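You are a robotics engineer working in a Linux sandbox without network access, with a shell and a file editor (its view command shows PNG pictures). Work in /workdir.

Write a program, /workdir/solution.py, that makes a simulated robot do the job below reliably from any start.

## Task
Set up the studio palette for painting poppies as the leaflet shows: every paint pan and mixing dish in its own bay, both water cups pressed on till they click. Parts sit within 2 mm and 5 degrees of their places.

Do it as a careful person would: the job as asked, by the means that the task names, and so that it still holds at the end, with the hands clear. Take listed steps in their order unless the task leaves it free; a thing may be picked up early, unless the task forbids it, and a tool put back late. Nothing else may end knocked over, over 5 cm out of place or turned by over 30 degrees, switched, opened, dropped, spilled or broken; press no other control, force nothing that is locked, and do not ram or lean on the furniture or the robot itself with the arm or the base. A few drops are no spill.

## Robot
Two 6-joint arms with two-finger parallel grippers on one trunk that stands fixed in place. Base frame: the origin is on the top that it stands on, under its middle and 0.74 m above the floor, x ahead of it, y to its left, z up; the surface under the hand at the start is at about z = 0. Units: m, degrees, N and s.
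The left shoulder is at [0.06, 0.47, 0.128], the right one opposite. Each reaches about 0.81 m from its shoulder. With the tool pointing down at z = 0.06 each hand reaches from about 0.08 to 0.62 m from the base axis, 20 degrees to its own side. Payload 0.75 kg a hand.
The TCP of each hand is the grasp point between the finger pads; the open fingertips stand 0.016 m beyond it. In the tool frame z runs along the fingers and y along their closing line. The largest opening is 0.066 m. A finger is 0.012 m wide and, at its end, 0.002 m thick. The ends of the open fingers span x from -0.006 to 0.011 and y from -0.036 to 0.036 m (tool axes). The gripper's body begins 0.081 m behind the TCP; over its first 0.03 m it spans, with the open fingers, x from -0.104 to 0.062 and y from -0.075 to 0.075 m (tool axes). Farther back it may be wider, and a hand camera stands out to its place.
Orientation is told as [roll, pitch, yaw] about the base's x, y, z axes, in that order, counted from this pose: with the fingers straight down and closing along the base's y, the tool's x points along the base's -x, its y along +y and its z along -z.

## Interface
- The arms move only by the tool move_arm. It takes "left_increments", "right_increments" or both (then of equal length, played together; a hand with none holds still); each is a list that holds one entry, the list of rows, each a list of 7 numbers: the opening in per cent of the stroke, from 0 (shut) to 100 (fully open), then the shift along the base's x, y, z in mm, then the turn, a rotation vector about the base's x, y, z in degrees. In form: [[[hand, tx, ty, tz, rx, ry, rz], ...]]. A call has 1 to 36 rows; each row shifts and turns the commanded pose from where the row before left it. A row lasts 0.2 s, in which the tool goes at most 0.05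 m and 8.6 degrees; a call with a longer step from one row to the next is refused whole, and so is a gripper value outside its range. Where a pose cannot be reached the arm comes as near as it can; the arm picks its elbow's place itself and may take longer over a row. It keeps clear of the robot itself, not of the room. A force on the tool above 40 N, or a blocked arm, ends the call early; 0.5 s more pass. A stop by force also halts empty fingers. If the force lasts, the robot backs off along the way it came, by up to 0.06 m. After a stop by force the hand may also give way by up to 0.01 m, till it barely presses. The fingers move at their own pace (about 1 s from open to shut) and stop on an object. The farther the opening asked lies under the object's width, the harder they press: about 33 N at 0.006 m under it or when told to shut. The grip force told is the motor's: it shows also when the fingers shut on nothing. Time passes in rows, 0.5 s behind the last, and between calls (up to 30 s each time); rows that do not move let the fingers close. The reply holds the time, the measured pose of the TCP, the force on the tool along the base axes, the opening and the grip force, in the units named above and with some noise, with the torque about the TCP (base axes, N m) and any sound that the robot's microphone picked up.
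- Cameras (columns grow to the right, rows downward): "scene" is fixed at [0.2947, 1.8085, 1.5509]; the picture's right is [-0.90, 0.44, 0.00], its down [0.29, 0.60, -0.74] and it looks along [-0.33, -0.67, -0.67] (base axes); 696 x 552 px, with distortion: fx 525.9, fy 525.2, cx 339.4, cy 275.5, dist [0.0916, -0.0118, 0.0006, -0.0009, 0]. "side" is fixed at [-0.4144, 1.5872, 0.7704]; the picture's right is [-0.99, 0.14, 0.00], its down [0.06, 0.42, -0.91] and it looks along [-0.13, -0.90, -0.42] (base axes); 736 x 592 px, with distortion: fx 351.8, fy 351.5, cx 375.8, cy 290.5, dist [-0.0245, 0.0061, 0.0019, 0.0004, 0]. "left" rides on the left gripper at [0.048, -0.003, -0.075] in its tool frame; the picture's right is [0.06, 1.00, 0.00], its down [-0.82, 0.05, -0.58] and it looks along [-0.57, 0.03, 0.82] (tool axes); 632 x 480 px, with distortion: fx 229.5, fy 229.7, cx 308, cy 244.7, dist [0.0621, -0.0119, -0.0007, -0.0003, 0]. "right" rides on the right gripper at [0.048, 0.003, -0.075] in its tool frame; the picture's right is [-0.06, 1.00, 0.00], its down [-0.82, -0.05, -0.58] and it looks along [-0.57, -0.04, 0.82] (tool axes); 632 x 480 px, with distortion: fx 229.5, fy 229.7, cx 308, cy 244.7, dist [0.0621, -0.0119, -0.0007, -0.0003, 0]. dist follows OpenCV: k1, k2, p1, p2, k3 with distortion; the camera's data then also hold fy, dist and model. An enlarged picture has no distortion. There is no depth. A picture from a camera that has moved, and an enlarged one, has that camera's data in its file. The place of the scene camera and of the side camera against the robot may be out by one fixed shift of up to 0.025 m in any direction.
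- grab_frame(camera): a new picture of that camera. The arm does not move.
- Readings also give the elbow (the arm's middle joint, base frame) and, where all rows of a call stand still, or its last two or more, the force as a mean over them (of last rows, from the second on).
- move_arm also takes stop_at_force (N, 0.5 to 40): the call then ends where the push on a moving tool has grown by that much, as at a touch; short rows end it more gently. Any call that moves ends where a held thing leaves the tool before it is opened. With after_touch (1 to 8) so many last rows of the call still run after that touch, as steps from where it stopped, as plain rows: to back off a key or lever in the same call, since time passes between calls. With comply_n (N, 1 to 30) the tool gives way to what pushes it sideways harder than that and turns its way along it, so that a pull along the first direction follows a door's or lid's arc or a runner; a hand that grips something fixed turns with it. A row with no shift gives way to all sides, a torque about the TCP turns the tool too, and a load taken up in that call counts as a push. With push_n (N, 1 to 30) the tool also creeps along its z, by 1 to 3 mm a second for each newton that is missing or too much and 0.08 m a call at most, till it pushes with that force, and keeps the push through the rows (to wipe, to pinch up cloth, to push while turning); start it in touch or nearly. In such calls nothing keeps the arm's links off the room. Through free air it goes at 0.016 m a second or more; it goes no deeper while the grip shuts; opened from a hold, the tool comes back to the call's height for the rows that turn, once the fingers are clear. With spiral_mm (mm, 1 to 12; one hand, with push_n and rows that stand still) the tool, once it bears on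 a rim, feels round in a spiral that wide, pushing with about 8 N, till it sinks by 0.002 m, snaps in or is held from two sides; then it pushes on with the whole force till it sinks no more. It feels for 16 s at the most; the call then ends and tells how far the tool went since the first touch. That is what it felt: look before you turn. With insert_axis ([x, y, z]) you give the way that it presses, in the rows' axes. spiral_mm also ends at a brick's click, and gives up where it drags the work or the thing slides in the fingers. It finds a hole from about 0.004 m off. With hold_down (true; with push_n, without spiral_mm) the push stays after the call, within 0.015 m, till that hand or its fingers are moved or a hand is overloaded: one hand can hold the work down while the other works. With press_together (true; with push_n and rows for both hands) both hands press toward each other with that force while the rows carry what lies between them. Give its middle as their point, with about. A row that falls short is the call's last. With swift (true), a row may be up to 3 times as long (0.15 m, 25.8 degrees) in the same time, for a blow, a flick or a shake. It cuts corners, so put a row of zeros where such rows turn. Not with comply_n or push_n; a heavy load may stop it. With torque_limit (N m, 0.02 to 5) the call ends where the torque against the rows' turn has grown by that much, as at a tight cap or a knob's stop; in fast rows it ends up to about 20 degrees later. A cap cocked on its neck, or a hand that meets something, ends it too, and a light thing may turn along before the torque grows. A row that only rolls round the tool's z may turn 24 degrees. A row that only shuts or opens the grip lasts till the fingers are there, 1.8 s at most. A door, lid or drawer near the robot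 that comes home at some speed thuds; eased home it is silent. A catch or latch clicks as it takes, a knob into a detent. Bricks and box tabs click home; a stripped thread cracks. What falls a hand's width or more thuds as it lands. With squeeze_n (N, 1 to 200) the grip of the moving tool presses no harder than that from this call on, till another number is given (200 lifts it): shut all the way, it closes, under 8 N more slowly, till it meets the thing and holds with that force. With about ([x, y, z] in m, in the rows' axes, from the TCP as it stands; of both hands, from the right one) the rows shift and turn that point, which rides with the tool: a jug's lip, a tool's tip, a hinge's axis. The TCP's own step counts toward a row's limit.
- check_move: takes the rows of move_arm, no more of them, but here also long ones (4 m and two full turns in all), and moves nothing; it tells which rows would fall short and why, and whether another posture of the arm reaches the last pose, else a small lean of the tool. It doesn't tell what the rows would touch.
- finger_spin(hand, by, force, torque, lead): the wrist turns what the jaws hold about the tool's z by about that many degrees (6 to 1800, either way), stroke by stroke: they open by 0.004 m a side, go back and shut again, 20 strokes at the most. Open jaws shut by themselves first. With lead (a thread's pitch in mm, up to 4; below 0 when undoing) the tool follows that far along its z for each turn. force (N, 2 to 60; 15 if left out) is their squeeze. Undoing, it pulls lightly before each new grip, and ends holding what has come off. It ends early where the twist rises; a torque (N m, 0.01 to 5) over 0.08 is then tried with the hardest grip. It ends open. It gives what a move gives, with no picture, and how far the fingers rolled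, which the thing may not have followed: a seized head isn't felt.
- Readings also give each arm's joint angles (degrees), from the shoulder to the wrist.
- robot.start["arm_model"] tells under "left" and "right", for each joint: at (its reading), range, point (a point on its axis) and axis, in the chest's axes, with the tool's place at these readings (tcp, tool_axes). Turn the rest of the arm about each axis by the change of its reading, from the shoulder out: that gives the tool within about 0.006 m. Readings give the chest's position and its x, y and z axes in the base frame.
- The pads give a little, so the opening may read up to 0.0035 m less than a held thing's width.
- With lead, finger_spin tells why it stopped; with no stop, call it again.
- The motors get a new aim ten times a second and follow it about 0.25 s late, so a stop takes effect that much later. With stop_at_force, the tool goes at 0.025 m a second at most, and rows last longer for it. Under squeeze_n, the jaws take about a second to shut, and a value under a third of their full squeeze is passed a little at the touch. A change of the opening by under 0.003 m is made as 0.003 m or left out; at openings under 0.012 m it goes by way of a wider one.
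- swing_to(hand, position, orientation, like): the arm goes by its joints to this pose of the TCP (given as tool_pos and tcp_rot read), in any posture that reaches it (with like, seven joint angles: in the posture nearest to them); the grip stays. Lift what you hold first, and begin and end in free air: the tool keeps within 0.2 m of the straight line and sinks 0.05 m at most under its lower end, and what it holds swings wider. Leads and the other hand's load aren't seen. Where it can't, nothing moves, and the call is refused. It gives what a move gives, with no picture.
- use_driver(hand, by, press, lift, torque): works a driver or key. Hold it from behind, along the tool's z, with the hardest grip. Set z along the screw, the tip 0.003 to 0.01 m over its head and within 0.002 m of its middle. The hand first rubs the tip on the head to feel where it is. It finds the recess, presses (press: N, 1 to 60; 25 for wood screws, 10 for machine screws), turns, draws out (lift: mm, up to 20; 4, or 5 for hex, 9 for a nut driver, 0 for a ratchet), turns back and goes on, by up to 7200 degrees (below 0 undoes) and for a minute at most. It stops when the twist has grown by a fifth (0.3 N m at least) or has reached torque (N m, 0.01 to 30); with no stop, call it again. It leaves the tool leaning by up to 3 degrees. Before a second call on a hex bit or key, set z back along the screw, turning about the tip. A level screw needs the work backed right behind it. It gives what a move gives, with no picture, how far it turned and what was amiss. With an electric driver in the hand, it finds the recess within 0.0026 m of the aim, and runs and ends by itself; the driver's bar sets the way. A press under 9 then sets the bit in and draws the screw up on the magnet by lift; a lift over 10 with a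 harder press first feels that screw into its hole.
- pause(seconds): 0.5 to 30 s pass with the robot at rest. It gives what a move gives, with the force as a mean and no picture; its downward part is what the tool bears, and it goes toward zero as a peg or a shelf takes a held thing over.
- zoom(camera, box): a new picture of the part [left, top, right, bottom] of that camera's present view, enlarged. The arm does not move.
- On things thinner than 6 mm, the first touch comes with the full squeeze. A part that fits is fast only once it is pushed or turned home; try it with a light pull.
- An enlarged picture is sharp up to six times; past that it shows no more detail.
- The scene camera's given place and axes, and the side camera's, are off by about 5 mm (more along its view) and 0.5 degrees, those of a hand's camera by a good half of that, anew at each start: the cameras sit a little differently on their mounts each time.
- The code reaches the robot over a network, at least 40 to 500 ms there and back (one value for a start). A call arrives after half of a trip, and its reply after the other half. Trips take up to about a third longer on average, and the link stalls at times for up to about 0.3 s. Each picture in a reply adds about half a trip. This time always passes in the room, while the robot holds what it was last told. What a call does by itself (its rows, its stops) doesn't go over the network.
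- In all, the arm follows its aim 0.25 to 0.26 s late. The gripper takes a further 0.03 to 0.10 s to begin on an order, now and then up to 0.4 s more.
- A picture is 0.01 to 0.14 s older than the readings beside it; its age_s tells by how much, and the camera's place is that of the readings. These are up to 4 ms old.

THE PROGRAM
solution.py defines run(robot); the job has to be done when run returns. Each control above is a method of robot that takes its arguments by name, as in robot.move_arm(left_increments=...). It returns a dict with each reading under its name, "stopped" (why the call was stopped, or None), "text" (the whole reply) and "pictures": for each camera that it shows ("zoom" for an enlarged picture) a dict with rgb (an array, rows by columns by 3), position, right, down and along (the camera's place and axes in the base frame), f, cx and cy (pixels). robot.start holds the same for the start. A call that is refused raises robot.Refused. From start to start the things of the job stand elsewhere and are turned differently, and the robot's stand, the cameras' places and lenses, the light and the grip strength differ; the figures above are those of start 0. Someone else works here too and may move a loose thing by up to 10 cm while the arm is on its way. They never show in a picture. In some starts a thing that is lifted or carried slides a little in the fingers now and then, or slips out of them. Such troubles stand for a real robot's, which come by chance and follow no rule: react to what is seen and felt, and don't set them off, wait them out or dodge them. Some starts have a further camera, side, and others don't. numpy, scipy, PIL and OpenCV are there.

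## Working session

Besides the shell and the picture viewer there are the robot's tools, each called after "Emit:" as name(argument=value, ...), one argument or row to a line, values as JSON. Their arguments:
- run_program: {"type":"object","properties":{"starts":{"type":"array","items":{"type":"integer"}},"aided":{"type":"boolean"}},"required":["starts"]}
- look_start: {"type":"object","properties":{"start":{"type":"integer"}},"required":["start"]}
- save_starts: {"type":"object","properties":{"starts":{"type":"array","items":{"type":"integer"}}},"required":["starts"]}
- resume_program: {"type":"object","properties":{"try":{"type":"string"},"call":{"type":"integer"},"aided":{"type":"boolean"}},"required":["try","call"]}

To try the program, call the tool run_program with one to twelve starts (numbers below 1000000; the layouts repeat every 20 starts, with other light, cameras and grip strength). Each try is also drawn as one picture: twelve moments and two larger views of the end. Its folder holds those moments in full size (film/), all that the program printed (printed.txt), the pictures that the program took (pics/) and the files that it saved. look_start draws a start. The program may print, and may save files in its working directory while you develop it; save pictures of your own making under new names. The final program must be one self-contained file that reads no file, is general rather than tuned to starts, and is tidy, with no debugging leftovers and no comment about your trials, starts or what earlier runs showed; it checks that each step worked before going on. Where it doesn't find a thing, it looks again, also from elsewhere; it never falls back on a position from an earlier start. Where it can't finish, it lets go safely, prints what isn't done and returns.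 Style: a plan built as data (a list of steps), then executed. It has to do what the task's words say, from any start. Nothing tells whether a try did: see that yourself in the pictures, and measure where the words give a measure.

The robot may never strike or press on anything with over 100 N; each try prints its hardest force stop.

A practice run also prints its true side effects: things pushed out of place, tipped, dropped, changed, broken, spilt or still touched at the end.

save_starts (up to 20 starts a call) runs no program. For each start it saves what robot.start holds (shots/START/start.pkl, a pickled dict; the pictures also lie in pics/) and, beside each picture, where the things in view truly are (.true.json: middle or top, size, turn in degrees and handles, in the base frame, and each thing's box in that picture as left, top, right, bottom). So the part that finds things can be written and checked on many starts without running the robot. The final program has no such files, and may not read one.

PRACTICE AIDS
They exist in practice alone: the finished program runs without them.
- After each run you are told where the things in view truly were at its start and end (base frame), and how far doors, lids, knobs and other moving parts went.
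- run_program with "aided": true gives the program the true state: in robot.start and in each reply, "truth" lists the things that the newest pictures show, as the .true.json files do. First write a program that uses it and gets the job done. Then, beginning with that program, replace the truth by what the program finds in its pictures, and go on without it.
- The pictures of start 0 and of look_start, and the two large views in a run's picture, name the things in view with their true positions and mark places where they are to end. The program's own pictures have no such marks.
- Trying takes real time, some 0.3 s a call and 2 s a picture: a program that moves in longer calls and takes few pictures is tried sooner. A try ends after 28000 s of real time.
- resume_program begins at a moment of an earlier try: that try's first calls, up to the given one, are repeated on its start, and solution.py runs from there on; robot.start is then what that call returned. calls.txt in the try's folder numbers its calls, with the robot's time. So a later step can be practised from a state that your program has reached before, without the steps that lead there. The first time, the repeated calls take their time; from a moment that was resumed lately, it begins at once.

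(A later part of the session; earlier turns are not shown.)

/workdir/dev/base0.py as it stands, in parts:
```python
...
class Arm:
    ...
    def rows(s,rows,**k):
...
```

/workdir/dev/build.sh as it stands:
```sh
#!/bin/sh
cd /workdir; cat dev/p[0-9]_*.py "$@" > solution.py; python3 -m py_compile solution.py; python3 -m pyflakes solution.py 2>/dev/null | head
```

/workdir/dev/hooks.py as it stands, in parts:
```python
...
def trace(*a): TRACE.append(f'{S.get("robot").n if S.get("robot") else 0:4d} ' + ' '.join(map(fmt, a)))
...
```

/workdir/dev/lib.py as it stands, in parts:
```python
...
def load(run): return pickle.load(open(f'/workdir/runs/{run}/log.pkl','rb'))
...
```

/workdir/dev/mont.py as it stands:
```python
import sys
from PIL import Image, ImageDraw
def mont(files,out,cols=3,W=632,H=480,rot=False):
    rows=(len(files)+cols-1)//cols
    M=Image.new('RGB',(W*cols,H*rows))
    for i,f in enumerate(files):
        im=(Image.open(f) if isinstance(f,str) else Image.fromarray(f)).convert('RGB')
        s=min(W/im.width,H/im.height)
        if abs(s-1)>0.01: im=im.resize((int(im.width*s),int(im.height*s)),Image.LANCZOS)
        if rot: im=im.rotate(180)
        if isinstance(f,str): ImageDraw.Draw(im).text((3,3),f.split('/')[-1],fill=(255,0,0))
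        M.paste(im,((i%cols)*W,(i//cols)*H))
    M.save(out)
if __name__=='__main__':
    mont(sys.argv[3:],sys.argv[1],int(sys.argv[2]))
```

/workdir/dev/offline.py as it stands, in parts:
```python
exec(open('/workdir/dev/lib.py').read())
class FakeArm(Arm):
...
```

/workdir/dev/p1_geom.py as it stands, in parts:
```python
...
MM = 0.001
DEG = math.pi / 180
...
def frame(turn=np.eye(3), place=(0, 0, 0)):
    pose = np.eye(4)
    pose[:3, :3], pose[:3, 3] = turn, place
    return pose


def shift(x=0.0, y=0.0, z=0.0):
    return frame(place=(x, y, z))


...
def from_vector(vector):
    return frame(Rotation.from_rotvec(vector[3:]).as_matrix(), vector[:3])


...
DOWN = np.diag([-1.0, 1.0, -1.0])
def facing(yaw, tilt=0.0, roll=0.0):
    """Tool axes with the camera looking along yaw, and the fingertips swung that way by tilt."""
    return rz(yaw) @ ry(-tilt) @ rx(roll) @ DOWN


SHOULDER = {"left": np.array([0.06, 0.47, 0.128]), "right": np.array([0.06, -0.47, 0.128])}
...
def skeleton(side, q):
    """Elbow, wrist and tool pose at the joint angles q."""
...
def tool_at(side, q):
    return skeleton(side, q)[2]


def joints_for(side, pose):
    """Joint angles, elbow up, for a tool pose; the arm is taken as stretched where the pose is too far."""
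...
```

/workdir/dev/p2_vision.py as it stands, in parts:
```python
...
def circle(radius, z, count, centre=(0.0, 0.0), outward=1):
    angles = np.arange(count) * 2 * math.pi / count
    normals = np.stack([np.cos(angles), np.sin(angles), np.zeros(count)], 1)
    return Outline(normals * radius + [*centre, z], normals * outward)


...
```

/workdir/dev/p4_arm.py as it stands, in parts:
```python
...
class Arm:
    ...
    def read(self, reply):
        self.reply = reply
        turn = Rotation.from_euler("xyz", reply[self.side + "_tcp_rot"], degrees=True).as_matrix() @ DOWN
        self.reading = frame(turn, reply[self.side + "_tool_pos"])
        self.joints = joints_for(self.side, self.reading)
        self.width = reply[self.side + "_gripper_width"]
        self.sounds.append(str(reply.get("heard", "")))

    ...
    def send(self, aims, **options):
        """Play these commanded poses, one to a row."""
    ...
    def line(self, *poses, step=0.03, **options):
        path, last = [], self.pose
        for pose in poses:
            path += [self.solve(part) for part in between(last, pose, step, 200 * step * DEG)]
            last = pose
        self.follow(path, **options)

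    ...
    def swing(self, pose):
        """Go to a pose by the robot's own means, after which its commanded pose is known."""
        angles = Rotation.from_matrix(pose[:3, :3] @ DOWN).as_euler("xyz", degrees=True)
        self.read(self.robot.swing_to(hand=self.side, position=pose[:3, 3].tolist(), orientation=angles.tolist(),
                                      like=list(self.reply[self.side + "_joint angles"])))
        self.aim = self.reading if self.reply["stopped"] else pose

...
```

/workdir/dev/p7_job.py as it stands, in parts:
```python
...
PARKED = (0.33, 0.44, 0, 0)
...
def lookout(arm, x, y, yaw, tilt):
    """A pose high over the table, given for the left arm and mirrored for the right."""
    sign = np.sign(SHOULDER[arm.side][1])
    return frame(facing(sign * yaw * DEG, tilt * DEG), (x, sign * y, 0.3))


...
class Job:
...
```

```bash
cd /workdir; cat runs/014_start8/trace.txt | head -50; cat runs/014_start6/trace.txt | head -90
```

```text
   3    MISS right [-0.8 1.1 -11.7] [0.2 0.8 1.1 0.0 0.1 0.3]
   9    MISS right [-2.9 -2.1 3.4] [-0.2 -0.3 -0.4 -0.1 0.9 0.1]
  11    MISS right [-0.4 2.7 -4.8] [0.4 0.4 0.5 -0.0 -0.4 0.6]
  19    MISS right [-0.9 -0.9 -5.7] [0.0 0.3 0.5 -0.1 0.0 -0.4]
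  28 cal right 5 [0.5 1.1 0.4 1.2 0.4] [0.0 -0.4 0.3 3.7 -1.2 -0.8] [370.5 0.2 0.0 0.0 0.0 -88.9]
  30 cal right 6 [0.4 1.1 0.4 1.4 0.4 0.8] [0.0 -0.5 0.3 3.7 -1.2 -0.8] [370.4 0.2 0.0 0.0 0.0 -88.9]
  33 cal right 7 [0.4 1.2 0.4 1.7 0.4 0.8 1.1] [0.0 -0.5 0.2 3.7 -1.2 -0.9] [370.5 0.4 0.0 0.0 0.0 -88.9]
  35    MISS left [0.2 -1.3 -11.1] [-0.0 1.1 0.6 -0.2 0.3 0.0]
  39    MISS left [-1.7 -1.6 6.0] [0.0 -0.4 -0.7 -0.6 0.5 0.3]
  43    MISS left [2.2 -1.9 -5.2] [-0.0 0.7 0.2 0.0 -0.4 -0.1]
  47    MISS left [1.3 -0.4 4.2] [-0.1 -0.1 -0.7 0.5 0.1 0.4]
  51    MISS left [0.4 -1.5 -6.6] [-0.1 0.8 -0.1 0.1 0.1 -0.1]
  60 cal left 5 [0.5 0.6 0.7 1.3 1.1] [0.0 -0.1 -0.2 -4.1 -2.7 -1.9] [374.9 -22.8 0.0 -0.0 -0.0 -91.0]
  62 cal left 6 [0.7 0.8 0.6 1.6 1.0 0.9] [0.0 -0.1 -0.2 -4.1 -2.7 -1.8] [374.9 -22.8 0.0 -0.0 -0.0 -91.0]
  65 cal left 7 [0.7 0.7 0.2 2.5 1.0 1.0 1.4] [0.0 0.1 -0.2 -4.2 -2.7 -1.9] [374.7 -23.0 0.0 -0.0 -0.0 -91.0]
  66 found 14 of 14 in 30 []
  73    MISS left [-0.1 -1.5 -3.9] [-0.1 0.3 0.4 -0.2 -0.3 -0.0]
  76 grip scarlet pan left 0 26.00 True [184.0 -64.0 0.0 -0.0 -0.0 -156.0]
  78    fit scarlet pan 92 1.00 [-0.3 0.0 0.6 -0.1 -0.0 1.1]
  82    fit scarlet pan 92 1.00 [-0.9 -0.1 0.0 -0.1 -0.0 -0.1]
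  82    fit scarlet pan 92 1.00 [0.0 -0.1 0.1 -0.3 -0.1 -0.0]
  82   held [-0.1 -0.0 0.3 -0.0 0.2 -0.2] w 25.20
  83    MISS left [-0.0 1.7 -10.3] [0.1 1.0 0.2 -0.1 -0.1 0.1]
  85    fit scarlet pan 92 1.00 [-0.1 0.7 0.3 2.0 0.4 0.1]
  85   slid [-0.1 0.7 0.3 2.0 0.4 0.1] w 25.20
  86    palette 426 0.98 [-0.1 0.1 0.2 -0.0 -0.1 -0.1]
  87    bring [-1.1 0.2 0.4] [0.2 0.1 -0.1] z 14.58 F [17.6 -16.4 -1.5]
  88    bring [-1.8 -0.5 6.0] [-0.7 0.2 -0.2] z 9.09 F [3.5 -3.2 4.6]
  89    bring [-2.6 -0.2 5.7] [-0.7 0.3 -0.3] z 8.91 F [3.5 -3.5 3.6]
  90    bring [0.3 -1.0 1.4] [-0.2 -0.2 0.1] z 15.47 F [14.4 -15.8 -2.9]
  91    bring [-1.5 -1.1 1.7] [-0.4 0.6 -0.1] z 4.95 F [9.6 -10.7 -0.3]
  92    bring [-2.8 -2.1 6.3] [-0.7 0.6 -0.0] z 9.75 F [3.1 -3.2 3.5]
  93    MISS left [0.1 -1.0 5.2] [-0.0 -0.6 0.1 -0.1 -0.1 -0.2]
  93    bring [-0.5 -0.7 5.2] [-0.4 0.5 0.2] z 19.16 F [-12.2 16.0 -1.0]
  94    bring [2.2 -1.1 0.4] [0.2 -0.2 0.3] z 3.77 F [2.2 -1.6 7.9]
  95    bring [-0.8 0.4 1.4] [0.3 0.0 -0.1] z 0.88 F [10.6 -12.6 3.6]
  97    MISS left [-0.3 0.7 -7.0] [-0.0 0.7 0.2 0.1 -0.1 0.5]
  98    palette 485 0.95 [0.1 0.1 0.3 -0.1 -0.1 0.1]
  99    fit scarlet pan 92 1.00 [-0.2 0.4 0.8 0.0 0.0 -0.1]
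  99 grip rose pan left 24 36.00 True [204.0 8.0 0.0 0.0 0.0 162.0]
 100    MISS left [0.0 -2.1 7.5] [-0.2 -0.6 -0.6 0.2 0.2 -0.4]
 101    fit rose pan 92 1.00 [-0.2 -0.3 1.0 0.0 -0.3 0.3]
 103 TROUBLE the fingers did not get down beside the rose pan
 103 Traceback (most recent call last):
  File "solution.py", line 1475, in run
    try: _run(robot)
         ~~~~^^^^^^^
  File "solution.py", line 1400, in run
    job.seat(part)
    ~~~~~~~~^^^^^^
   3    MISS right [-0.0 2.4 -11.2] [0.1 0.9 0.9 0.3 -0.2 0.2]
   5    MISS right [4.0 -2.3 0.4] [-0.3 0.4 -0.7 -0.5 0.0 -0.5]
   7    MISS right [-1.9 2.7 4.3] [0.2 -0.5 -0.2 0.5 0.1 0.3]
   9    MISS right [-4.0 -2.5 2.2] [-0.2 -0.8 0.4 -0.1 0.3 -0.5]
  11    MISS right [0.5 2.8 -5.0] [0.3 0.6 0.3 0.1 -0.3 0.9]
  19    MISS right [-0.5 1.8 -7.0] [0.1 0.8 0.1 0.0 -0.2 -0.2]
  28 cal right 5 [0.9 0.5 0.6 0.7 0.4] [0.0 0.0 -0.3 1.7 -1.4 -0.3] [309.7 22.2 0.0 0.0 0.0 -1.8]
  30 cal right 6 [1.0 0.9 0.9 0.6 0.6 1.5] [0.0 0.1 -0.3 1.7 -1.4 -0.3] [309.7 22.5 0.0 0.0 0.0 -1.8]
  33 cal right 7 [1.2 1.0 0.4 0.7 0.8 2.1 1.5] [0.0 -0.1 -0.3 1.7 -1.4 -0.3] [309.7 22.4 0.0 0.0 0.0 -1.8]
  34    MISS right [0.2 -0.7 4.2] [-0.1 -0.3 -0.5 -0.1 0.0 -0.1]
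  35    MISS left [1.4 -2.3 -12.5] [0.0 1.1 0.8 -0.2 -0.2 -0.1]
  37    MISS left [2.3 3.1 2.2] [0.2 -0.0 -0.3 0.6 0.0 0.4]
  39    MISS left [-1.3 -3.4 4.6] [-0.2 -0.3 -0.4 -0.7 0.2 -0.1]
  43    MISS left [2.4 -3.2 -4.7] [-0.1 0.7 0.0 -0.2 -0.5 -0.5]
  47    MISS left [1.8 -2.0 4.3] [0.3 0.3 -1.1 -0.2 0.3 0.6]
  51    MISS left [1.3 0.5 -6.9] [0.1 0.8 0.1 0.2 0.3 0.1]
  59    MISS left [-2.5 1.6 -2.8] [-0.5 -0.2 0.2 1.4 0.1 -1.8]
  60 cal left 5 [0.4 0.4 0.4 0.6 0.8] [0.0 -0.2 -0.3 0.7 0.8 -1.9] [308.8 22.5 0.0 0.0 0.0 -2.0]
  62 cal left 6 [0.5 0.5 0.8 0.8 1.2 0.9] [0.0 -0.1 -0.2 0.7 0.8 -1.9] [308.8 22.5 0.0 0.0 0.0 -2.0]
  65 cal left 7 [0.4 0.5 0.7 0.9 1.2 1.0 0.6] [0.0 -0.2 -0.2 0.7 0.8 -1.9] [308.7 22.5 0.0 0.0 0.0 -2.0]
  66 found 14 of 14 in 30 []
  67    MISS left [-0.5 2.6 -3.7] [0.4 0.4 0.3 -0.2 -0.1 0.1]
  76 grip scarlet pan right 10 26.00 True [330.0 -164.0 0.0 -0.0 -0.0 -132.0]
  79    fit scarlet pan 92 1.00 [0.1 -0.4 0.9 -0.1 0.0 0.8]
  83    fit scarlet pan 92 1.00 [-0.3 0.3 0.3 0.1 0.0 -0.1]
  83    fit scarlet pan 92 1.00 [-0.0 0.0 -0.0 0.1 0.1 0.0]
  83   held [1.3 -0.1 1.7 0.2 0.1 -0.2] w 25.00
  84    MISS right [-0.3 0.6 -5.2] [0.0 0.7 -0.1 0.1 -0.3 0.0]
  86    fit scarlet pan 92 1.00 [-0.2 0.8 -0.3 1.2 0.7 0.3]
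  86   slid [-0.2 0.8 -0.3 1.2 0.7 0.3] w 25.00
  87    palette 312 0.96 [-0.6 -0.1 -0.2 -0.1 0.1 -0.0]
  88    MISS right [1.5 -1.9 -5.5] [-0.2 0.5 0.1 0.1 0.1 -0.4]
  88    bring [2.2 -2.6 -5.1] [-0.6 0.2 0.0] z 8.44 F [6.3 19.5 -1.2]
  89    bring [-3.6 2.5 1.7] [0.5 -0.1 0.6] z 5.38 F [2.2 5.0 -2.1]
  90    bring [-3.0 2.3 4.8] [0.7 -0.1 0.2] z 8.41 F [3.4 13.1 3.9]
  91    bring [0.5 -0.8 -0.1] [0.0 -0.0 0.1] z 13.85 F [5.1 17.7 -2.4]
  92    bring [3.1 1.9 3.9] [0.6 -0.6 0.0] z 7.43 F [0.9 1.6 -1.1]
  93    bring [1.9 1.8 5.3] [0.5 -0.7 -0.1] z 8.69 F [1.6 5.1 1.6]
  94    MISS right [0.1 1.7 5.7] [0.1 -0.1 -0.9 -0.2 0.7 0.1]
  94    bring [0.9 1.3 5.8] [0.3 -0.3 -0.1] z 19.73 F [-3.3 -19.0 -1.9]
  95    bring [2.9 -0.9 -0.5] [0.4 -0.1 -0.4] z 3.02 F [2.0 3.6 5.7]
  96    bring [-0.9 0.2 0.4] [0.5 -0.0 0.2] z -0.12 F [1.1 4.7 -3.1]
  98    MISS right [-0.9 -0.7 -7.8] [-0.0 0.3 0.9 0.3 -0.8 -0.0]
  99    palette 334 0.97 [-0.2 -0.6 -0.3 -0.1 0.1 0.2]
 100    fit scarlet pan 92 1.00 [0.2 0.2 0.1 -0.1 0.0 0.0]
 100 grip rose pan left -12 36.00 True [452.0 374.0 0.0 -0.0 -0.0 -102.0]
 101    MISS right [-6.2 1.4 6.2] [0.7 -1.5 0.2 -0.3 0.3 0.7]
 103    fit rose pan 92 1.00 [-0.3 0.1 1.5 -0.0 -0.1 -1.2]
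 107    fit rose pan 92 1.00 [-0.2 -1.3 0.3 0.0 0.0 -0.1]
 107    fit rose pan 92 1.00 [-0.1 0.1 0.1 0.4 0.4 0.1]
 107   held [-0.7 1.1 0.1 -0.1 -0.4 0.0] w 35.00
 108    MISS left [-2.0 -1.1 -4.5] [-0.2 0.7 -0.1 -0.1 0.4 -0.5]
 110    fit rose pan 92 1.00 [0.1 -0.0 0.3 -0.1 -0.6 0.0]
 110   slid [0.1 -0.0 0.3 -0.1 -0.6 0.0] w 35.00
 111    palette 459 0.93 [0.8 0.4 0.3 0.0 -0.1 -0.0]
 112    bring [2.1 0.4 1.0] [0.0 -0.4 0.3] z 15.23 F [5.9 -12.1 -2.8]
 113    bring [2.0 -1.4 3.8] [-0.6 -0.3 -0.0] z 7.12 F [0.8 1.1 2.2]
 114    bring [2.2 -1.5 5.5] [-0.5 -0.4 0.1] z 8.91 F [2.5 -1.9 9.4]
 115    bring [1.1 0.3 3.5] [-0.4 -0.2 -0.1] z 17.66 F [-4.2 9.9 0.9]
 116    bring [1.5 1.7 0.0] [-0.0 -0.1 0.2] z 3.40 F [-2.7 7.2 3.8]
 117    bring [0.3 -0.6 1.1] [-0.3 0.0 -0.1] z 0.60 F [0.2 -1.6 7.0]
 119    MISS left [0.1 0.9 -5.5] [0.0 0.6 0.2 0.1 -0.2 -0.4]
 120    palette 536 0.96 [-0.0 -0.1 0.3 0.0 -0.1 0.1]
 121    fit rose pan 92 1.00 [0.1 0.1 1.4 0.0 -0.0 -0.2]
 121 grip sienna pan left 0 36.00 True [192.0 262.0 0.0 0.0 0.0 96.0]
 122    MISS left [1.6 -2.2 4.1] [0.1 -0.5 -0.4 -0.1 0.1 0.4]
 123    fit sienna pan 92 1.00 [-0.2 -0.2 1.2 0.0 -0.0 -1.3]
 127    fit sienna pan 92 1.00 [0.0 1.1 0.4 0.0 0.1 0.1]
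 127    fit sienna pan 92 1.00 [-0.2 0.0 0.1 0.2 0.4 0.1]
 127   held [-2.2 1.1 1.3 -0.0 0.2 0.0] w 35.00
 130    fit sienna pan 92 1.00 [-0.0 -0.0 0.0 -0.2 -0.2 -0.1]
 130   slid [-0.0 -0.0 0.0 -0.2 -0.2 -0.1] w 35.00
 131    palette 358 0.91 [0.1 0.2 0.2 0.0 -0.0 0.0]
 132    bring [-1.3 0.3 -3.0] [0.1 0.2 0.4] z 10.82 F [6.5 -11.7 -3.4]
 133    bring [1.4 -1.6 3.7] [-0.3 -0.3 -0.3] z 6.98 F [-2.3 5.1 2.6]
 134    bring [2.4 -1.5 5.8] [-0.5 -0.2 -0.2] z 9.17 F [1.7 -1.0 8.2]
 135    bring [-0.1 -0.8 1.5] [-0.2 0.0 -0.1] z 15.34 F [-4.4 10.3 -0.7]
 136    bring [3.3 1.5 3.9] [-0.1 -0.3 -0.5] z 7.46 F [-0.9 3.7 9.1]
 137    bring [1.4 0.3 5.0] [-0.3 0.1 0.1] z 8.16 F [-0.6 2.4 8.7]
 138    bring [1.2 1.1 -1.6] [0.4 0.1 0.4] z 12.17 F [5.1 -7.0 -3.9]
 139    bring [-1.6 -1.2 2.2] [-0.5 -0.0 -0.6] z 5.50 F [-0.5 -1.3 4.3]
 140    bring [-3.6 -3.0 2.6] [-0.2 -0.0 -0.7] z 6.31 F [-1.8 -0.7 3.2]
 140 TROUBLE the sienna pan does not go into its bay
 140 Traceback (most recent call last):
  File "solution.py", line 1475, in run
    try: _run(robot)
         ~~~~^^^^^^^
  File "solution.py", line 1400, in run
    job.seat(part)
    ~~~~~~~~^^^^^^
```

```bash
cd /workdir; cat >> dev/lib.py <<'E'

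def moves(run):
    """per side: list of (n, commanded joints per row, measured joints at the end, force)"""
    L=load(run); aim={}; out={'left':[],'right':[]}
    def reading(r,s): return frame(Rotation.from_euler('xyz',r[s+'_tcp_rot'],degrees=True).as_matrix()@DOWN,r[s+'_tool_pos'])
    for e in L:
        if e['name']=='swing_to':
            s=e['k']['hand']; aim[s]=frame(Rotation.from_euler('xyz',e['k']['orientation'],degrees=True).as_matrix()@DOWN,e['k']['position']); out[s].append((e['n'],np.array([joints_for(s,aim[s])]),joints_for(s,reading(e['r'],s)),e['r'][s+'_force'],e['r']['t']))
        if e['name']=='move_arm':
            s='left' if 'left_increments' in e['k'] else 'right'; Q=[]
            for row in e['k'][s+'_increments'][0]:
                aim[s]=frame(Rotation.from_rotvec(row[4:],degrees=True).as_matrix()@aim[s][:3,:3],aim[s][:3,3]+np.array(row[1:4])*MM); Q.append(joints_for(s,aim[s]))
            out[s].append((e['n'],np.array(Q),joints_for(s,reading(e['r'],s)),e['r'][s+'_force'],e['r']['t']))
            if e['r']['stopped']: aim[s]=reading(e['r'],s)
    return out
E
cat > dev/t18.py <<'E'
exec(open('dev/lib.py').read())
import matplotlib; matplotlib.use('Agg'); import matplotlib.pyplot as plt
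fig,ax=plt.subplots(4,6,figsize=(20,12)); r=0
for run in ('014_start8','014_start6'):
  for s,M in moves(run).items():
    last=None; rows=[]
    for n,Q,m,F,t in M:
        if last is not None:
            path=np.r_[[last],Q]; d=np.zeros(6)
            for j in range(6):
                # last travel of the command beyond 3 degrees
                back=path[-1,j]-path[::-1,j]; k=np.argmax(np.abs(back)>2.5*DEG); d[j]=np.sign(back[k]) if k else 0
            el,wr,T=skeleton(s,m); rows.append((d,(m-Q[-1])/DEG,np.hypot(*(wr-SHOULDER[s])[:2]),m/DEG))
        last=Q[-1]
    for j in range(6):
        ax[r,j].scatter([x[2] for x in rows],[x[1][j] for x in rows],c=[x[0][j] for x in rows],cmap='coolwarm',edgecolors='k'); ax[r,j].set_title(f'{run} {s} j{j}'); ax[r,j].grid()
    r+=1
plt.tight_layout(); plt.savefig('v/a.png',dpi=90)
E
python3 dev/t18.py
```

```text
Traceback (most recent call last):
  File "/workdir/dev/t18.py", line 2, in <module>
    import matplotlib; matplotlib.use('Agg'); import matplotlib.pyplot as plt
    ^^^^^^^^^^^^^^^^^
ModuleNotFoundError: No module named 'matplotlib'
```

View /workdir/v/a.png

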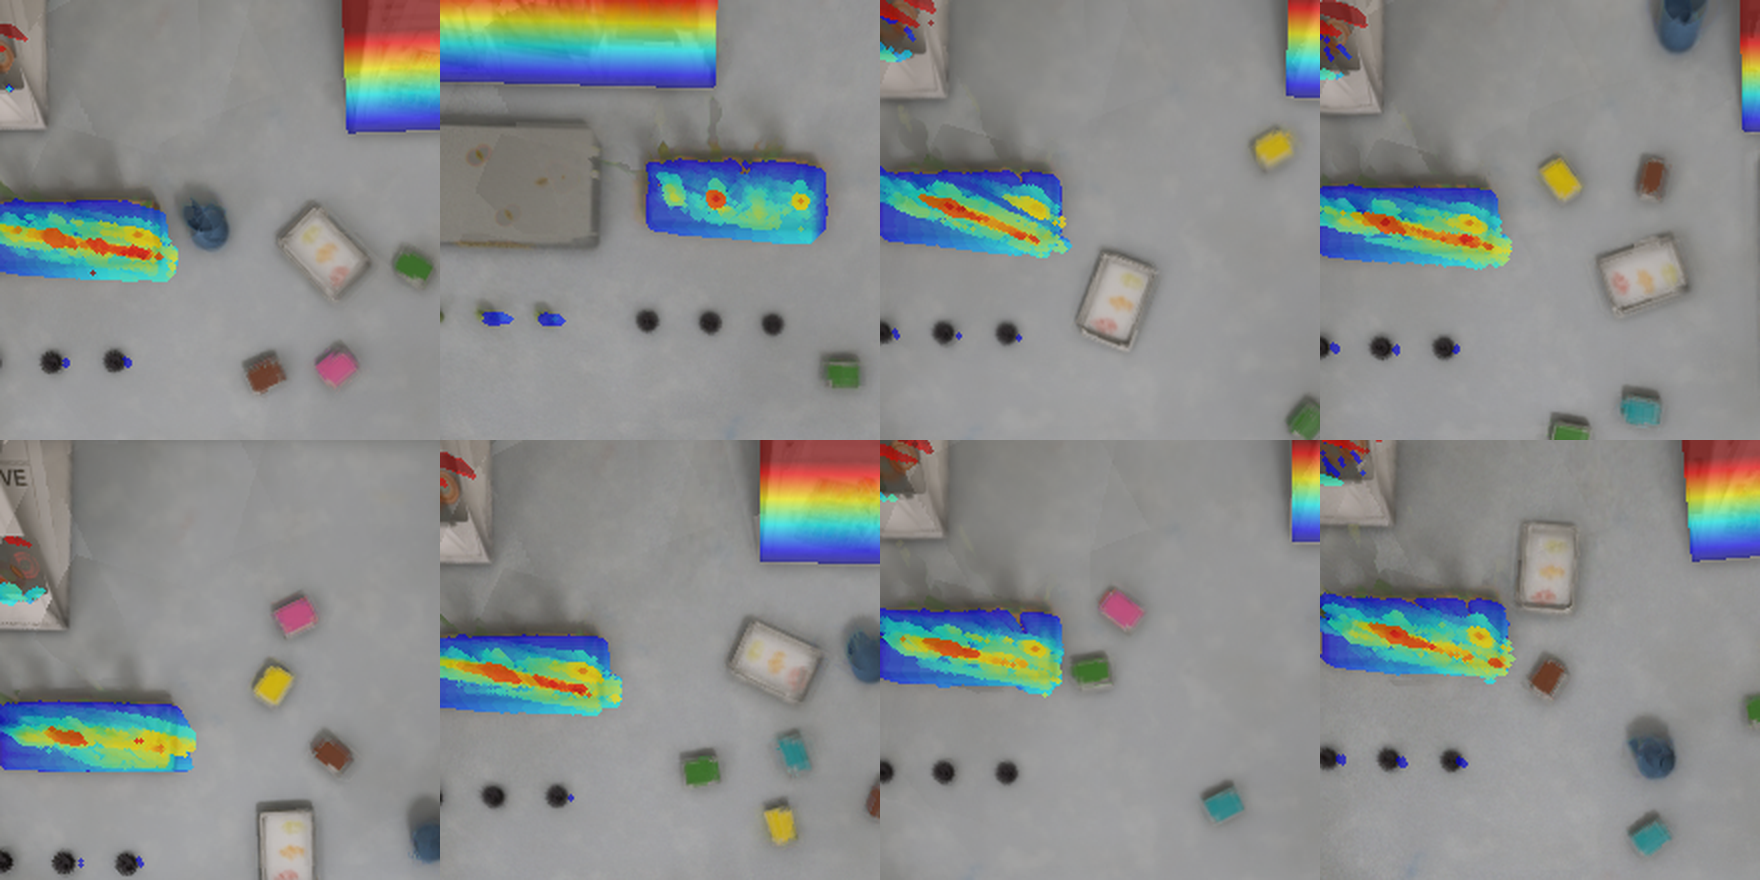

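```bash
cd /workdir; cat >> dev/lib.py <<'E'

def scatter(x,y,c=None,title='',W=320,H=260,lines=False):
    x,y=np.asarray(x,float),np.asarray(y,float); im=np.full((H,W,3),255,np.uint8)
    x0,x1,y0,y1=x.min(),x.max()+1e-9,min(y.min(),0),max(y.max(),0)+1e-9
    P=lambda a,b:(int(40+(a-x0)/(x1-x0)*(W-50)),int(H-20-(b-y0)/(y1-y0)*(H-45)))
    cv2.line(im,P(x0,0),P(x1,0),(150,150,150))
    for i in range(len(x)):
        k=0 if c is None else c[i]; cv2.circle(im,P(x[i],y[i]),3,(220,0,0) if k>.3 else (0,0,220) if k<-.3 else (120,120,120),-1)
        if lines and i: cv2.line(im,P(x[i-1],y[i-1]),P(x[i],y[i]),(180,180,180))
    T=lambda s,p:cv2.putText(im,s,p,cv2.FONT_HERSHEY_SIMPLEX,.4,(0,0,0),1,cv2.LINE_AA)
    T(title,(45,12)); T(f'{y1:.2f}',(0,28)); T(f'{y0:.2f}',(0,H-20)); T(f'{x0:.2f}',(35,H-5)); T(f'{x1:.2f}',(W-45,H-5))
    return im
E
cat > dev/t18.py <<'E'
exec(open('dev/lib.py').read())
ims=[]
for run in ('014_start8','014_start6'):
  for s,M in moves(run).items():
    last=None; rows=[]
    for n,Q,m,F,t in M:
        if last is not None:
            path=np.r_[[last],Q]; d=np.zeros(6)
            for j in range(6):
                back=path[-1,j]-path[::-1,j]; k=np.argmax(np.abs(back)>2.5*DEG); d[j]=np.sign(back[k]) if k else 0
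            el,wr,T=skeleton(s,m); 
            if np.abs(Q[-1]-Q[-2 if len(Q)>1 else -1]).max()<.3*DEG: rows.append((d,(m-Q[-1])/DEG,np.hypot(*(wr-SHOULDER[s])[:2]),m/DEG))
        last=Q[-1]
    for j in range(6): ims.append(scatter([x[2] for x in rows],[x[1][j] for x in rows],[x[0][j] for x in rows],f'{run} {s} j{j}'))
mont(ims,'v/a.png',6,W=320,H=260)
E
python3 dev/t18.py
```

```text
(no output)
```

View /workdir/v/a.png

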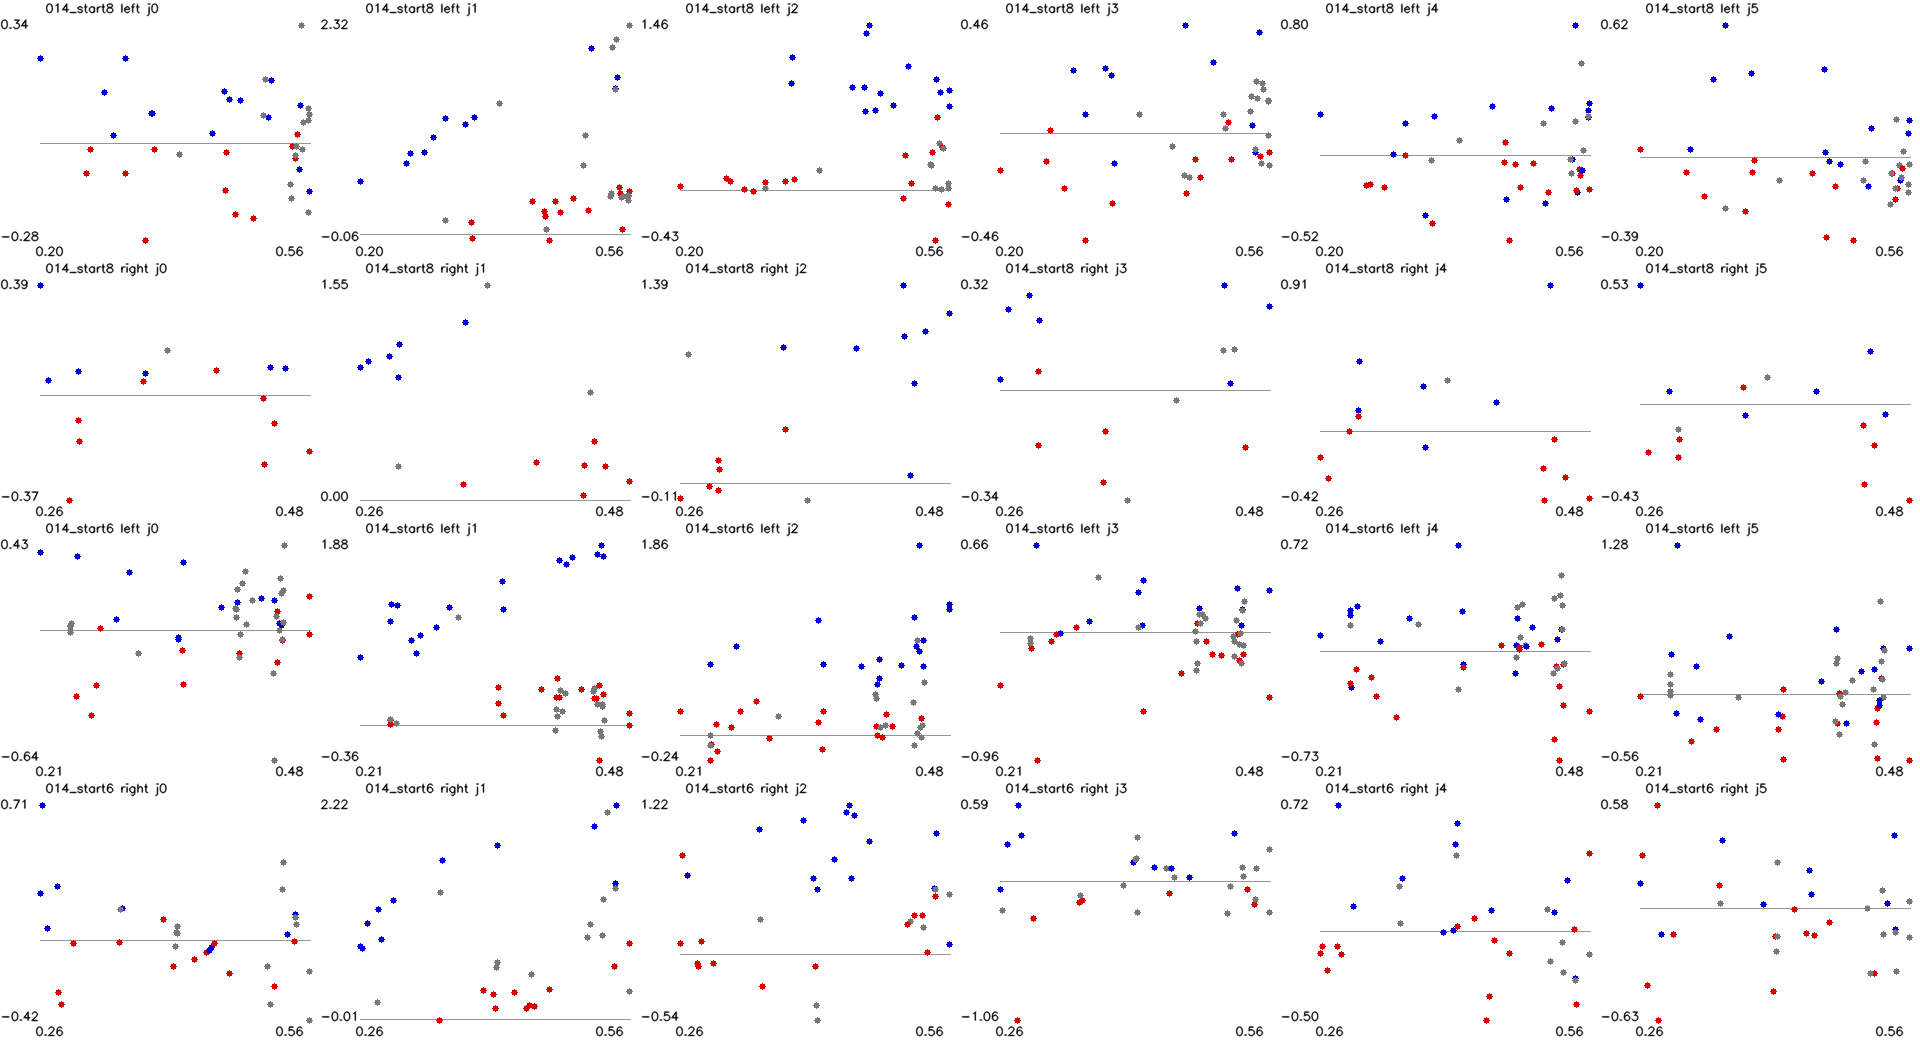

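```bash
cd /workdir; cat > dev/t19.py <<'E'
exec(open('dev/lib.py').read())
M=moves('014_start6')['left']; last=None; lm=None
for n,Q,m,F,t in M:
    if last is not None and n>100:
        o=[]
        for j in (0,1,2,4,5):
            path=np.r_[last[j],Q[:,j]]; d=np.diff(path); ex=[path[0]]+[path[i+1] for i in range(len(d)-1) if d[i]*d[i+1]<0 and False]
            # last leg
            i=len(path)-1; sgn=0
            while i>0 and (abs(path[i]-path[i-1])<.02*DEG or sgn==0 or np.sign(path[i]-path[i-1])==sgn):
                if sgn==0 and abs(path[i]-path[i-1])>=.02*DEG: sgn=np.sign(path[i]-path[i-1])
                i-=1
            o.append(f'c{(path[-1]-path[0])/DEG:6.2f} l{(path[-1]-path[i])/DEG:6.2f} m{(m[j]-lm[j])/DEG:6.2f} e{(m[j]-Q[-1,j])/DEG:5.2f}')
        print(n,len(Q),' | '.join(o))
    last=Q[-1]; lm=m
E
python3 dev/t19.py
```

```text
102 19 c-14.52 l-14.52 m-14.40 e 0.14 | c 30.92 l 30.92 m 30.48 e 0.49 | c  7.24 l -2.97 m  7.49 e 0.50 | c-35.64 l-35.64 m-35.49 e 0.22 | c 83.03 l 83.03 m 83.00 e-0.24
104 3 c  0.62 l  0.62 m  0.55 e 0.07 | c  3.24 l  3.24 m  3.04 e 0.29 | c  3.64 l  3.64 m  3.23 e 0.09 | c -5.83 l -5.83 m -6.01 e 0.04 | c -3.76 l -3.76 m -2.95 e 0.56
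105 5 c -0.67 l -0.67 m -0.63 e 0.11 | c  1.98 l  1.98 m  1.64 e-0.05 | c  0.87 l  0.87 m  1.18 e 0.40 | c -2.54 l -2.54 m -2.73 e-0.15 | c -1.48 l -1.48 m -2.27 e-0.23
106 4 c  0.00 l  0.00 m -0.01 e 0.10 | c  0.00 l  0.00 m  0.22 e 0.17 | c  0.00 l  0.00 m -0.04 e 0.36 | c  0.00 l  0.00 m  0.11 e-0.04 | c  0.00 l  0.00 m  0.49 e 0.26
108 5 c  0.36 l  0.44 m  0.13 e-0.13 | c -3.65 l -3.65 m -2.11 e 1.72 | c -2.59 l -2.59 m -2.39 e 0.56 | c  5.19 l  5.19 m  5.25 e 0.03 | c  1.75 l  1.75 m  1.14 e-0.34
109 25 c-38.19 l-38.19 m-38.03 e 0.02 | c  6.23 l-16.87 m  6.39 e 1.88 | c-11.68 l 28.32 m-12.07 e 0.16 | c  9.22 l-13.90 m  9.34 e 0.15 | c-126.32 l  2.56 m-125.84 e 0.14
112 8 c -1.21 l -1.21 m -1.09 e 0.15 | c -4.03 l -4.03 m -4.16 e 1.74 | c  8.87 l  8.87 m  8.79 e 0.08 | c-13.56 l-13.56 m-13.55 e 0.17 | c -0.78 l -0.81 m -0.80 e 0.12
113 12 c -0.28 l  0.02 m -0.13 e 0.29 | c  1.16 l  1.27 m -0.25 e 0.34 | c  2.22 l  2.22 m  2.23 e 0.09 | c -2.25 l -2.25 m -2.38 e 0.04 | c  1.07 l  0.37 m  0.96 e 0.02
114 13 c -0.11 l -0.02 m -0.16 e 0.23 | c -0.44 l  1.26 m -0.63 e 0.15 | c  0.72 l  2.96 m  0.61 e-0.02 | c -0.29 l -1.84 m -0.01 e 0.32 | c -0.35 l  0.25 m -0.46 e-0.09
115 10 c -2.21 l -2.21 m -2.24 e 0.20 | c  5.83 l  5.83 m  6.00 e 0.32 | c-12.37 l-12.37 m-11.68 e 0.67 | c 15.30 l 15.30 m 14.89 e-0.09 | c -8.21 l -8.21 m -7.72 e 0.40
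116 14 c -0.70 l  0.01 m -0.48 e 0.43 | c  1.74 l  1.74 m  1.47 e 0.05 | c  0.73 l  0.88 m  0.58 e 0.52 | c -1.77 l -1.00 m -1.77 e-0.08 | c -0.75 l  0.05 m -0.76 e 0.38
117 8 c  5.17 l  5.17 m  4.70 e-0.05 | c  0.01 l  0.34 m  0.17 e 0.22 | c  1.53 l  1.53 m  1.11 e 0.10 | c -1.29 l -1.29 m -1.06 e 0.15 | c 10.25 l 10.25 m 10.00 e 0.13
118 4 c  0.00 l  0.00 m  0.00 e-0.04 | c  0.00 l  0.00 m -0.01 e 0.20 | c  0.00 l  0.00 m -0.00 e 0.10 | c  0.00 l  0.00 m  0.16 e 0.31 | c  0.00 l  0.00 m  0.00 e 0.13
119 8 c -0.09 l -0.09 m -0.00 e 0.04 | c -5.19 l -5.19 m -3.64 e 1.76 | c -5.09 l -5.09 m -4.26 e 0.92 | c  8.97 l  8.97 m  8.30 e-0.36 | c -2.02 l -2.02 m -2.18 e-0.03
122 19 c  0.88 l  0.88 m  0.88 e 0.04 | c-37.49 l-37.49 m-37.98 e 1.26 | c 48.82 l 48.82 m 47.80 e-0.09 | c-18.94 l  2.02 m-18.83 e-0.24 | c-99.63 l-99.63 m-99.27 e 0.34
124 3 c  0.05 l  0.05 m  0.02 e 0.00 | c  6.38 l  6.38 m  5.13 e 0.02 | c  4.40 l  4.40 m  4.26 e-0.24 | c -9.27 l -9.27 m -8.78 e 0.25 | c -2.03 l -2.03 m -2.20 e 0.17
125 5 c  0.03 l  0.09 m  0.06 e 0.03 | c  3.00 l  3.00 m  3.05 e 0.06 | c  1.55 l  1.55 m  1.69 e-0.09 | c -4.33 l -4.33 m -4.29 e 0.28 | c  0.24 l  0.24 m  0.10 e 0.03
126 4 c  0.00 l  0.00 m -0.03 e-0.01 | c  0.00 l  0.00 m  0.01 e 0.07 | c  0.00 l  0.00 m  0.10 e 0.00 | c  0.00 l  0.00 m -0.11 e 0.18 | c  0.00 l  0.00 m -0.03 e-0.01
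128 5 c -0.13 l -0.13 m -0.10 e 0.02 | c -5.65 l -5.65 m -4.64 e 1.08 | c -3.37 l -3.37 m -2.67 e 0.69 | c  7.57 l  7.57 m  7.18 e-0.22 | c  0.11 l  0.10 m  0.20 e 0.09
129 19 c -2.37 l -2.37 m -2.32 e 0.07 | c 35.27 l 35.27 m 34.47 e 0.28 | c-47.49 l-47.49 m-47.31 e 0.87 | c 13.14 l 13.14 m 13.26 e-0.10 | c 97.10 l 97.10 m 96.77 e-0.24
132 9 c -1.53 l -1.53 m -1.57 e 0.03 | c -4.84 l -4.84 m -3.45 e 1.67 | c 10.14 l 10.14 m  9.48 e 0.21 | c-14.91 l-14.91 m-14.77 e 0.04 | c -4.26 l -4.26 m -4.26 e-0.25
133 10 c -0.16 l -0.23 m -0.21 e-0.02 | c  0.76 l  1.33 m -0.54 e 0.37 | c  1.94 l  1.94 m  1.81 e 0.07 | c -1.90 l -1.90 m -1.84 e 0.09 | c -0.18 l  0.02 m  0.05 e-0.02
134 13 c -0.12 l -0.55 m  0.10 e 0.20 | c -0.43 l  1.35 m -0.70 e 0.10 | c  0.72 l  3.07 m  0.64 e-0.00 | c -0.27 l -1.72 m -0.06 e 0.30 | c -0.17 l -0.07 m  0.15 e 0.30
135 10 c -2.16 l -2.16 m -2.36 e 0.00 | c  6.10 l  6.10 m  6.42 e 0.42 | c-12.64 l-12.64 m-11.82 e 0.82 | c 16.61 l 16.61 m 16.07 e-0.23 | c -4.18 l -4.18 m -4.54 e-0.05
136 12 c -0.66 l -0.01 m -0.40 e 0.26 | c  1.35 l  1.35 m  0.87 e-0.06 | c  1.00 l  0.92 m  0.26 e 0.08 | c -1.68 l -0.97 m -1.06 e 0.38 | c -1.27 l -1.27 m -0.42 e 0.80
137 12 c -0.32 l  0.03 m -0.39 e 0.19 | c  0.17 l  1.24 m  0.11 e-0.11 | c -0.30 l  0.92 m -0.40 e-0.02 | c  0.21 l -0.98 m  0.34 e 0.52 | c -0.22 l -0.13 m -0.73 e 0.29
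138 14 c  9.76 l  9.76 m  9.41 e-0.16 | c -2.88 l  0.17 m -1.00 e 1.77 | c  0.96 l  0.99 m  0.99 e 0.01 | c -0.25 l  0.78 m -0.88 e-0.11 | c 19.00 l 19.00 m 18.17 e-0.55
139 11 c  0.60 l  0.93 m  0.55 e-0.21 | c  1.39 l  1.21 m -0.02 e 0.36 | c  1.21 l  1.21 m  1.52 e 0.32 | c -2.12 l -0.69 m -2.15 e-0.15 | c  1.42 l  1.42 m  2.01 e 0.05
140 13 c  0.35 l  1.33 m -0.07 e-0.64 | c  0.02 l  0.80 m  0.05 e 0.38 | c  0.14 l  1.24 m -0.28 e-0.10 | c -0.06 l -0.95 m  0.45 e 0.36 | c  0.33 l  0.04 m -0.14 e-0.43
```

```bash
cd /workdir; cat > dev/e10.py <<'E'

def _run(robot):
    job = Job(robot); rng = np.random.default_rng(1)
    for a in job.arms: a.swing(lookout(a, *PARKED))
    a = job.arms[0]; T = frame(facing(20 * DEG), (.40, -.13, .075)); a.swing(shift(z=.1) @ T); a.send([T] * 3); q = joints_for('right', T)
    for j in range(6):
        for sgn, n in ((1, 14), (-1, 26), (1, 26)):
            for k in range(n):
                q[j] += sgn * DEG * (.12 if j in (1, 2) else .1); a.send([tool_at('right', q)])
        q[j] -= 14 * DEG * (.12 if j in (1, 2) else .1); a.send([tool_at('right', q)])
    trace('random')
    for k in range(150):
        goal = joints_for('right', shift(*rng.normal(0, [3, 10][k % 2] * MM, 3)) @ T @ from_vector(np.r_[0, 0, 0, rng.normal(0, 1.5 * DEG, 3)])); n = rng.choice([1, 3, 8])
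        a.send([tool_at('right', q + (goal - q) * (i + 1) / n) for i in range(n)]); q = goal
        if k % 3 == 0: a.send([a.aim] * 2)
E
sh dev/build.sh dev/hooks.py dev/e10.py
```

```text
(no output)
```

Emit:
run_program(
  starts=[8],
  aided=true,
)

```text
start 8: the program ran to its end; ended at 604 s after 606 calls; force stops 0; side effects: none; picture: runs/015_start8/film.png
truly, at the start (base frame, m): studio palette middle [0.376, -0.011, 0.01], turned -90.0 degrees; scarlet paint pan middle [0.187, -0.064, 0.008], turned -152.0 degrees; rose paint pan middle [0.207, 0.007, 0.008], turned -20.0 degrees; sienna paint pan middle [0.496, 0.249, 0.008], turned -100.0 degrees; orange paint pan middle [0.456, -0.399, 0.008], turned 104.0 degrees; lemon paint pan middle [0.099, 0.119, 0.008], turned 73.0 degrees; grey paint pan middle [0.148, -0.312, 0.008], turned -99.0 degrees; ultramarine paint pan middle [0.361, -0.241, 0.008], turned -118.0 degrees; turquoise paint pan middle [0.237, 0.334, 0.008], turned 4.0 degrees; sap green paint pan middle [0.241, 0.199, 0.008], turned 138.0 degrees; violet paint pan middle [0.113, -0.135, 0.008], turned -17.0 degrees; plain mixing dish middle [0.332, 0.271, 0.008], turned 58.0 degrees; divided mixing dish middle [0.433, -0.29, 0.008], turned -96.0 degrees; clip-on water cup middle [0.196, -0.149, 0.019], turned -93.0 degrees; clip-on water cup middle [0.221, 0.073, 0.019], turned 174.0 degrees; palette leaflet middle [0.593, -0.034, 0.133], turned -89.0 degrees
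truly, at the end (base frame, m): studio palette middle [0.376, -0.011, 0.01], turned -90.0 degrees; scarlet paint pan middle [0.187, -0.064, 0.008], turned -152.0 degrees; rose paint pan middle [0.207, 0.007, 0.008], turned -20.0 degrees; sienna paint pan middle [0.496, 0.249, 0.008], turned -100.0 degrees; orange paint pan middle [0.456, -0.399, 0.008], turned 104.0 degrees; lemon paint pan middle [0.099, 0.119, 0.008], turned 73.0 degrees; grey paint pan middle [0.148, -0.312, 0.008], turned -99.0 degrees; ultramarine paint pan middle [0.361, -0.241, 0.008], turned -118.0 degrees; turquoise paint pan middle [0.237, 0.334, 0.008], turned 4.0 degrees; sap green paint pan middle [0.241, 0.199, 0.008], turned 138.0 degrees; violet paint pan middle [0.113, -0.135, 0.008], turned -17.0 degrees; plain mixing dish middle [0.332, 0.271, 0.008], turned 58.0 degrees; divided mixing dish middle [0.433, -0.29, 0.008], turned -96.0 degrees; clip-on water cup middle [0.196, -0.149, 0.019], turned -93.0 degrees; clip-on water cup middle [0.221, 0.073, 0.019], turned 174.0 degrees; palette leaflet middle [0.593, -0.034, 0.133], turned -89.0 degrees
 606 END seated 0 pics 0 t 604.30 real 301.17
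```

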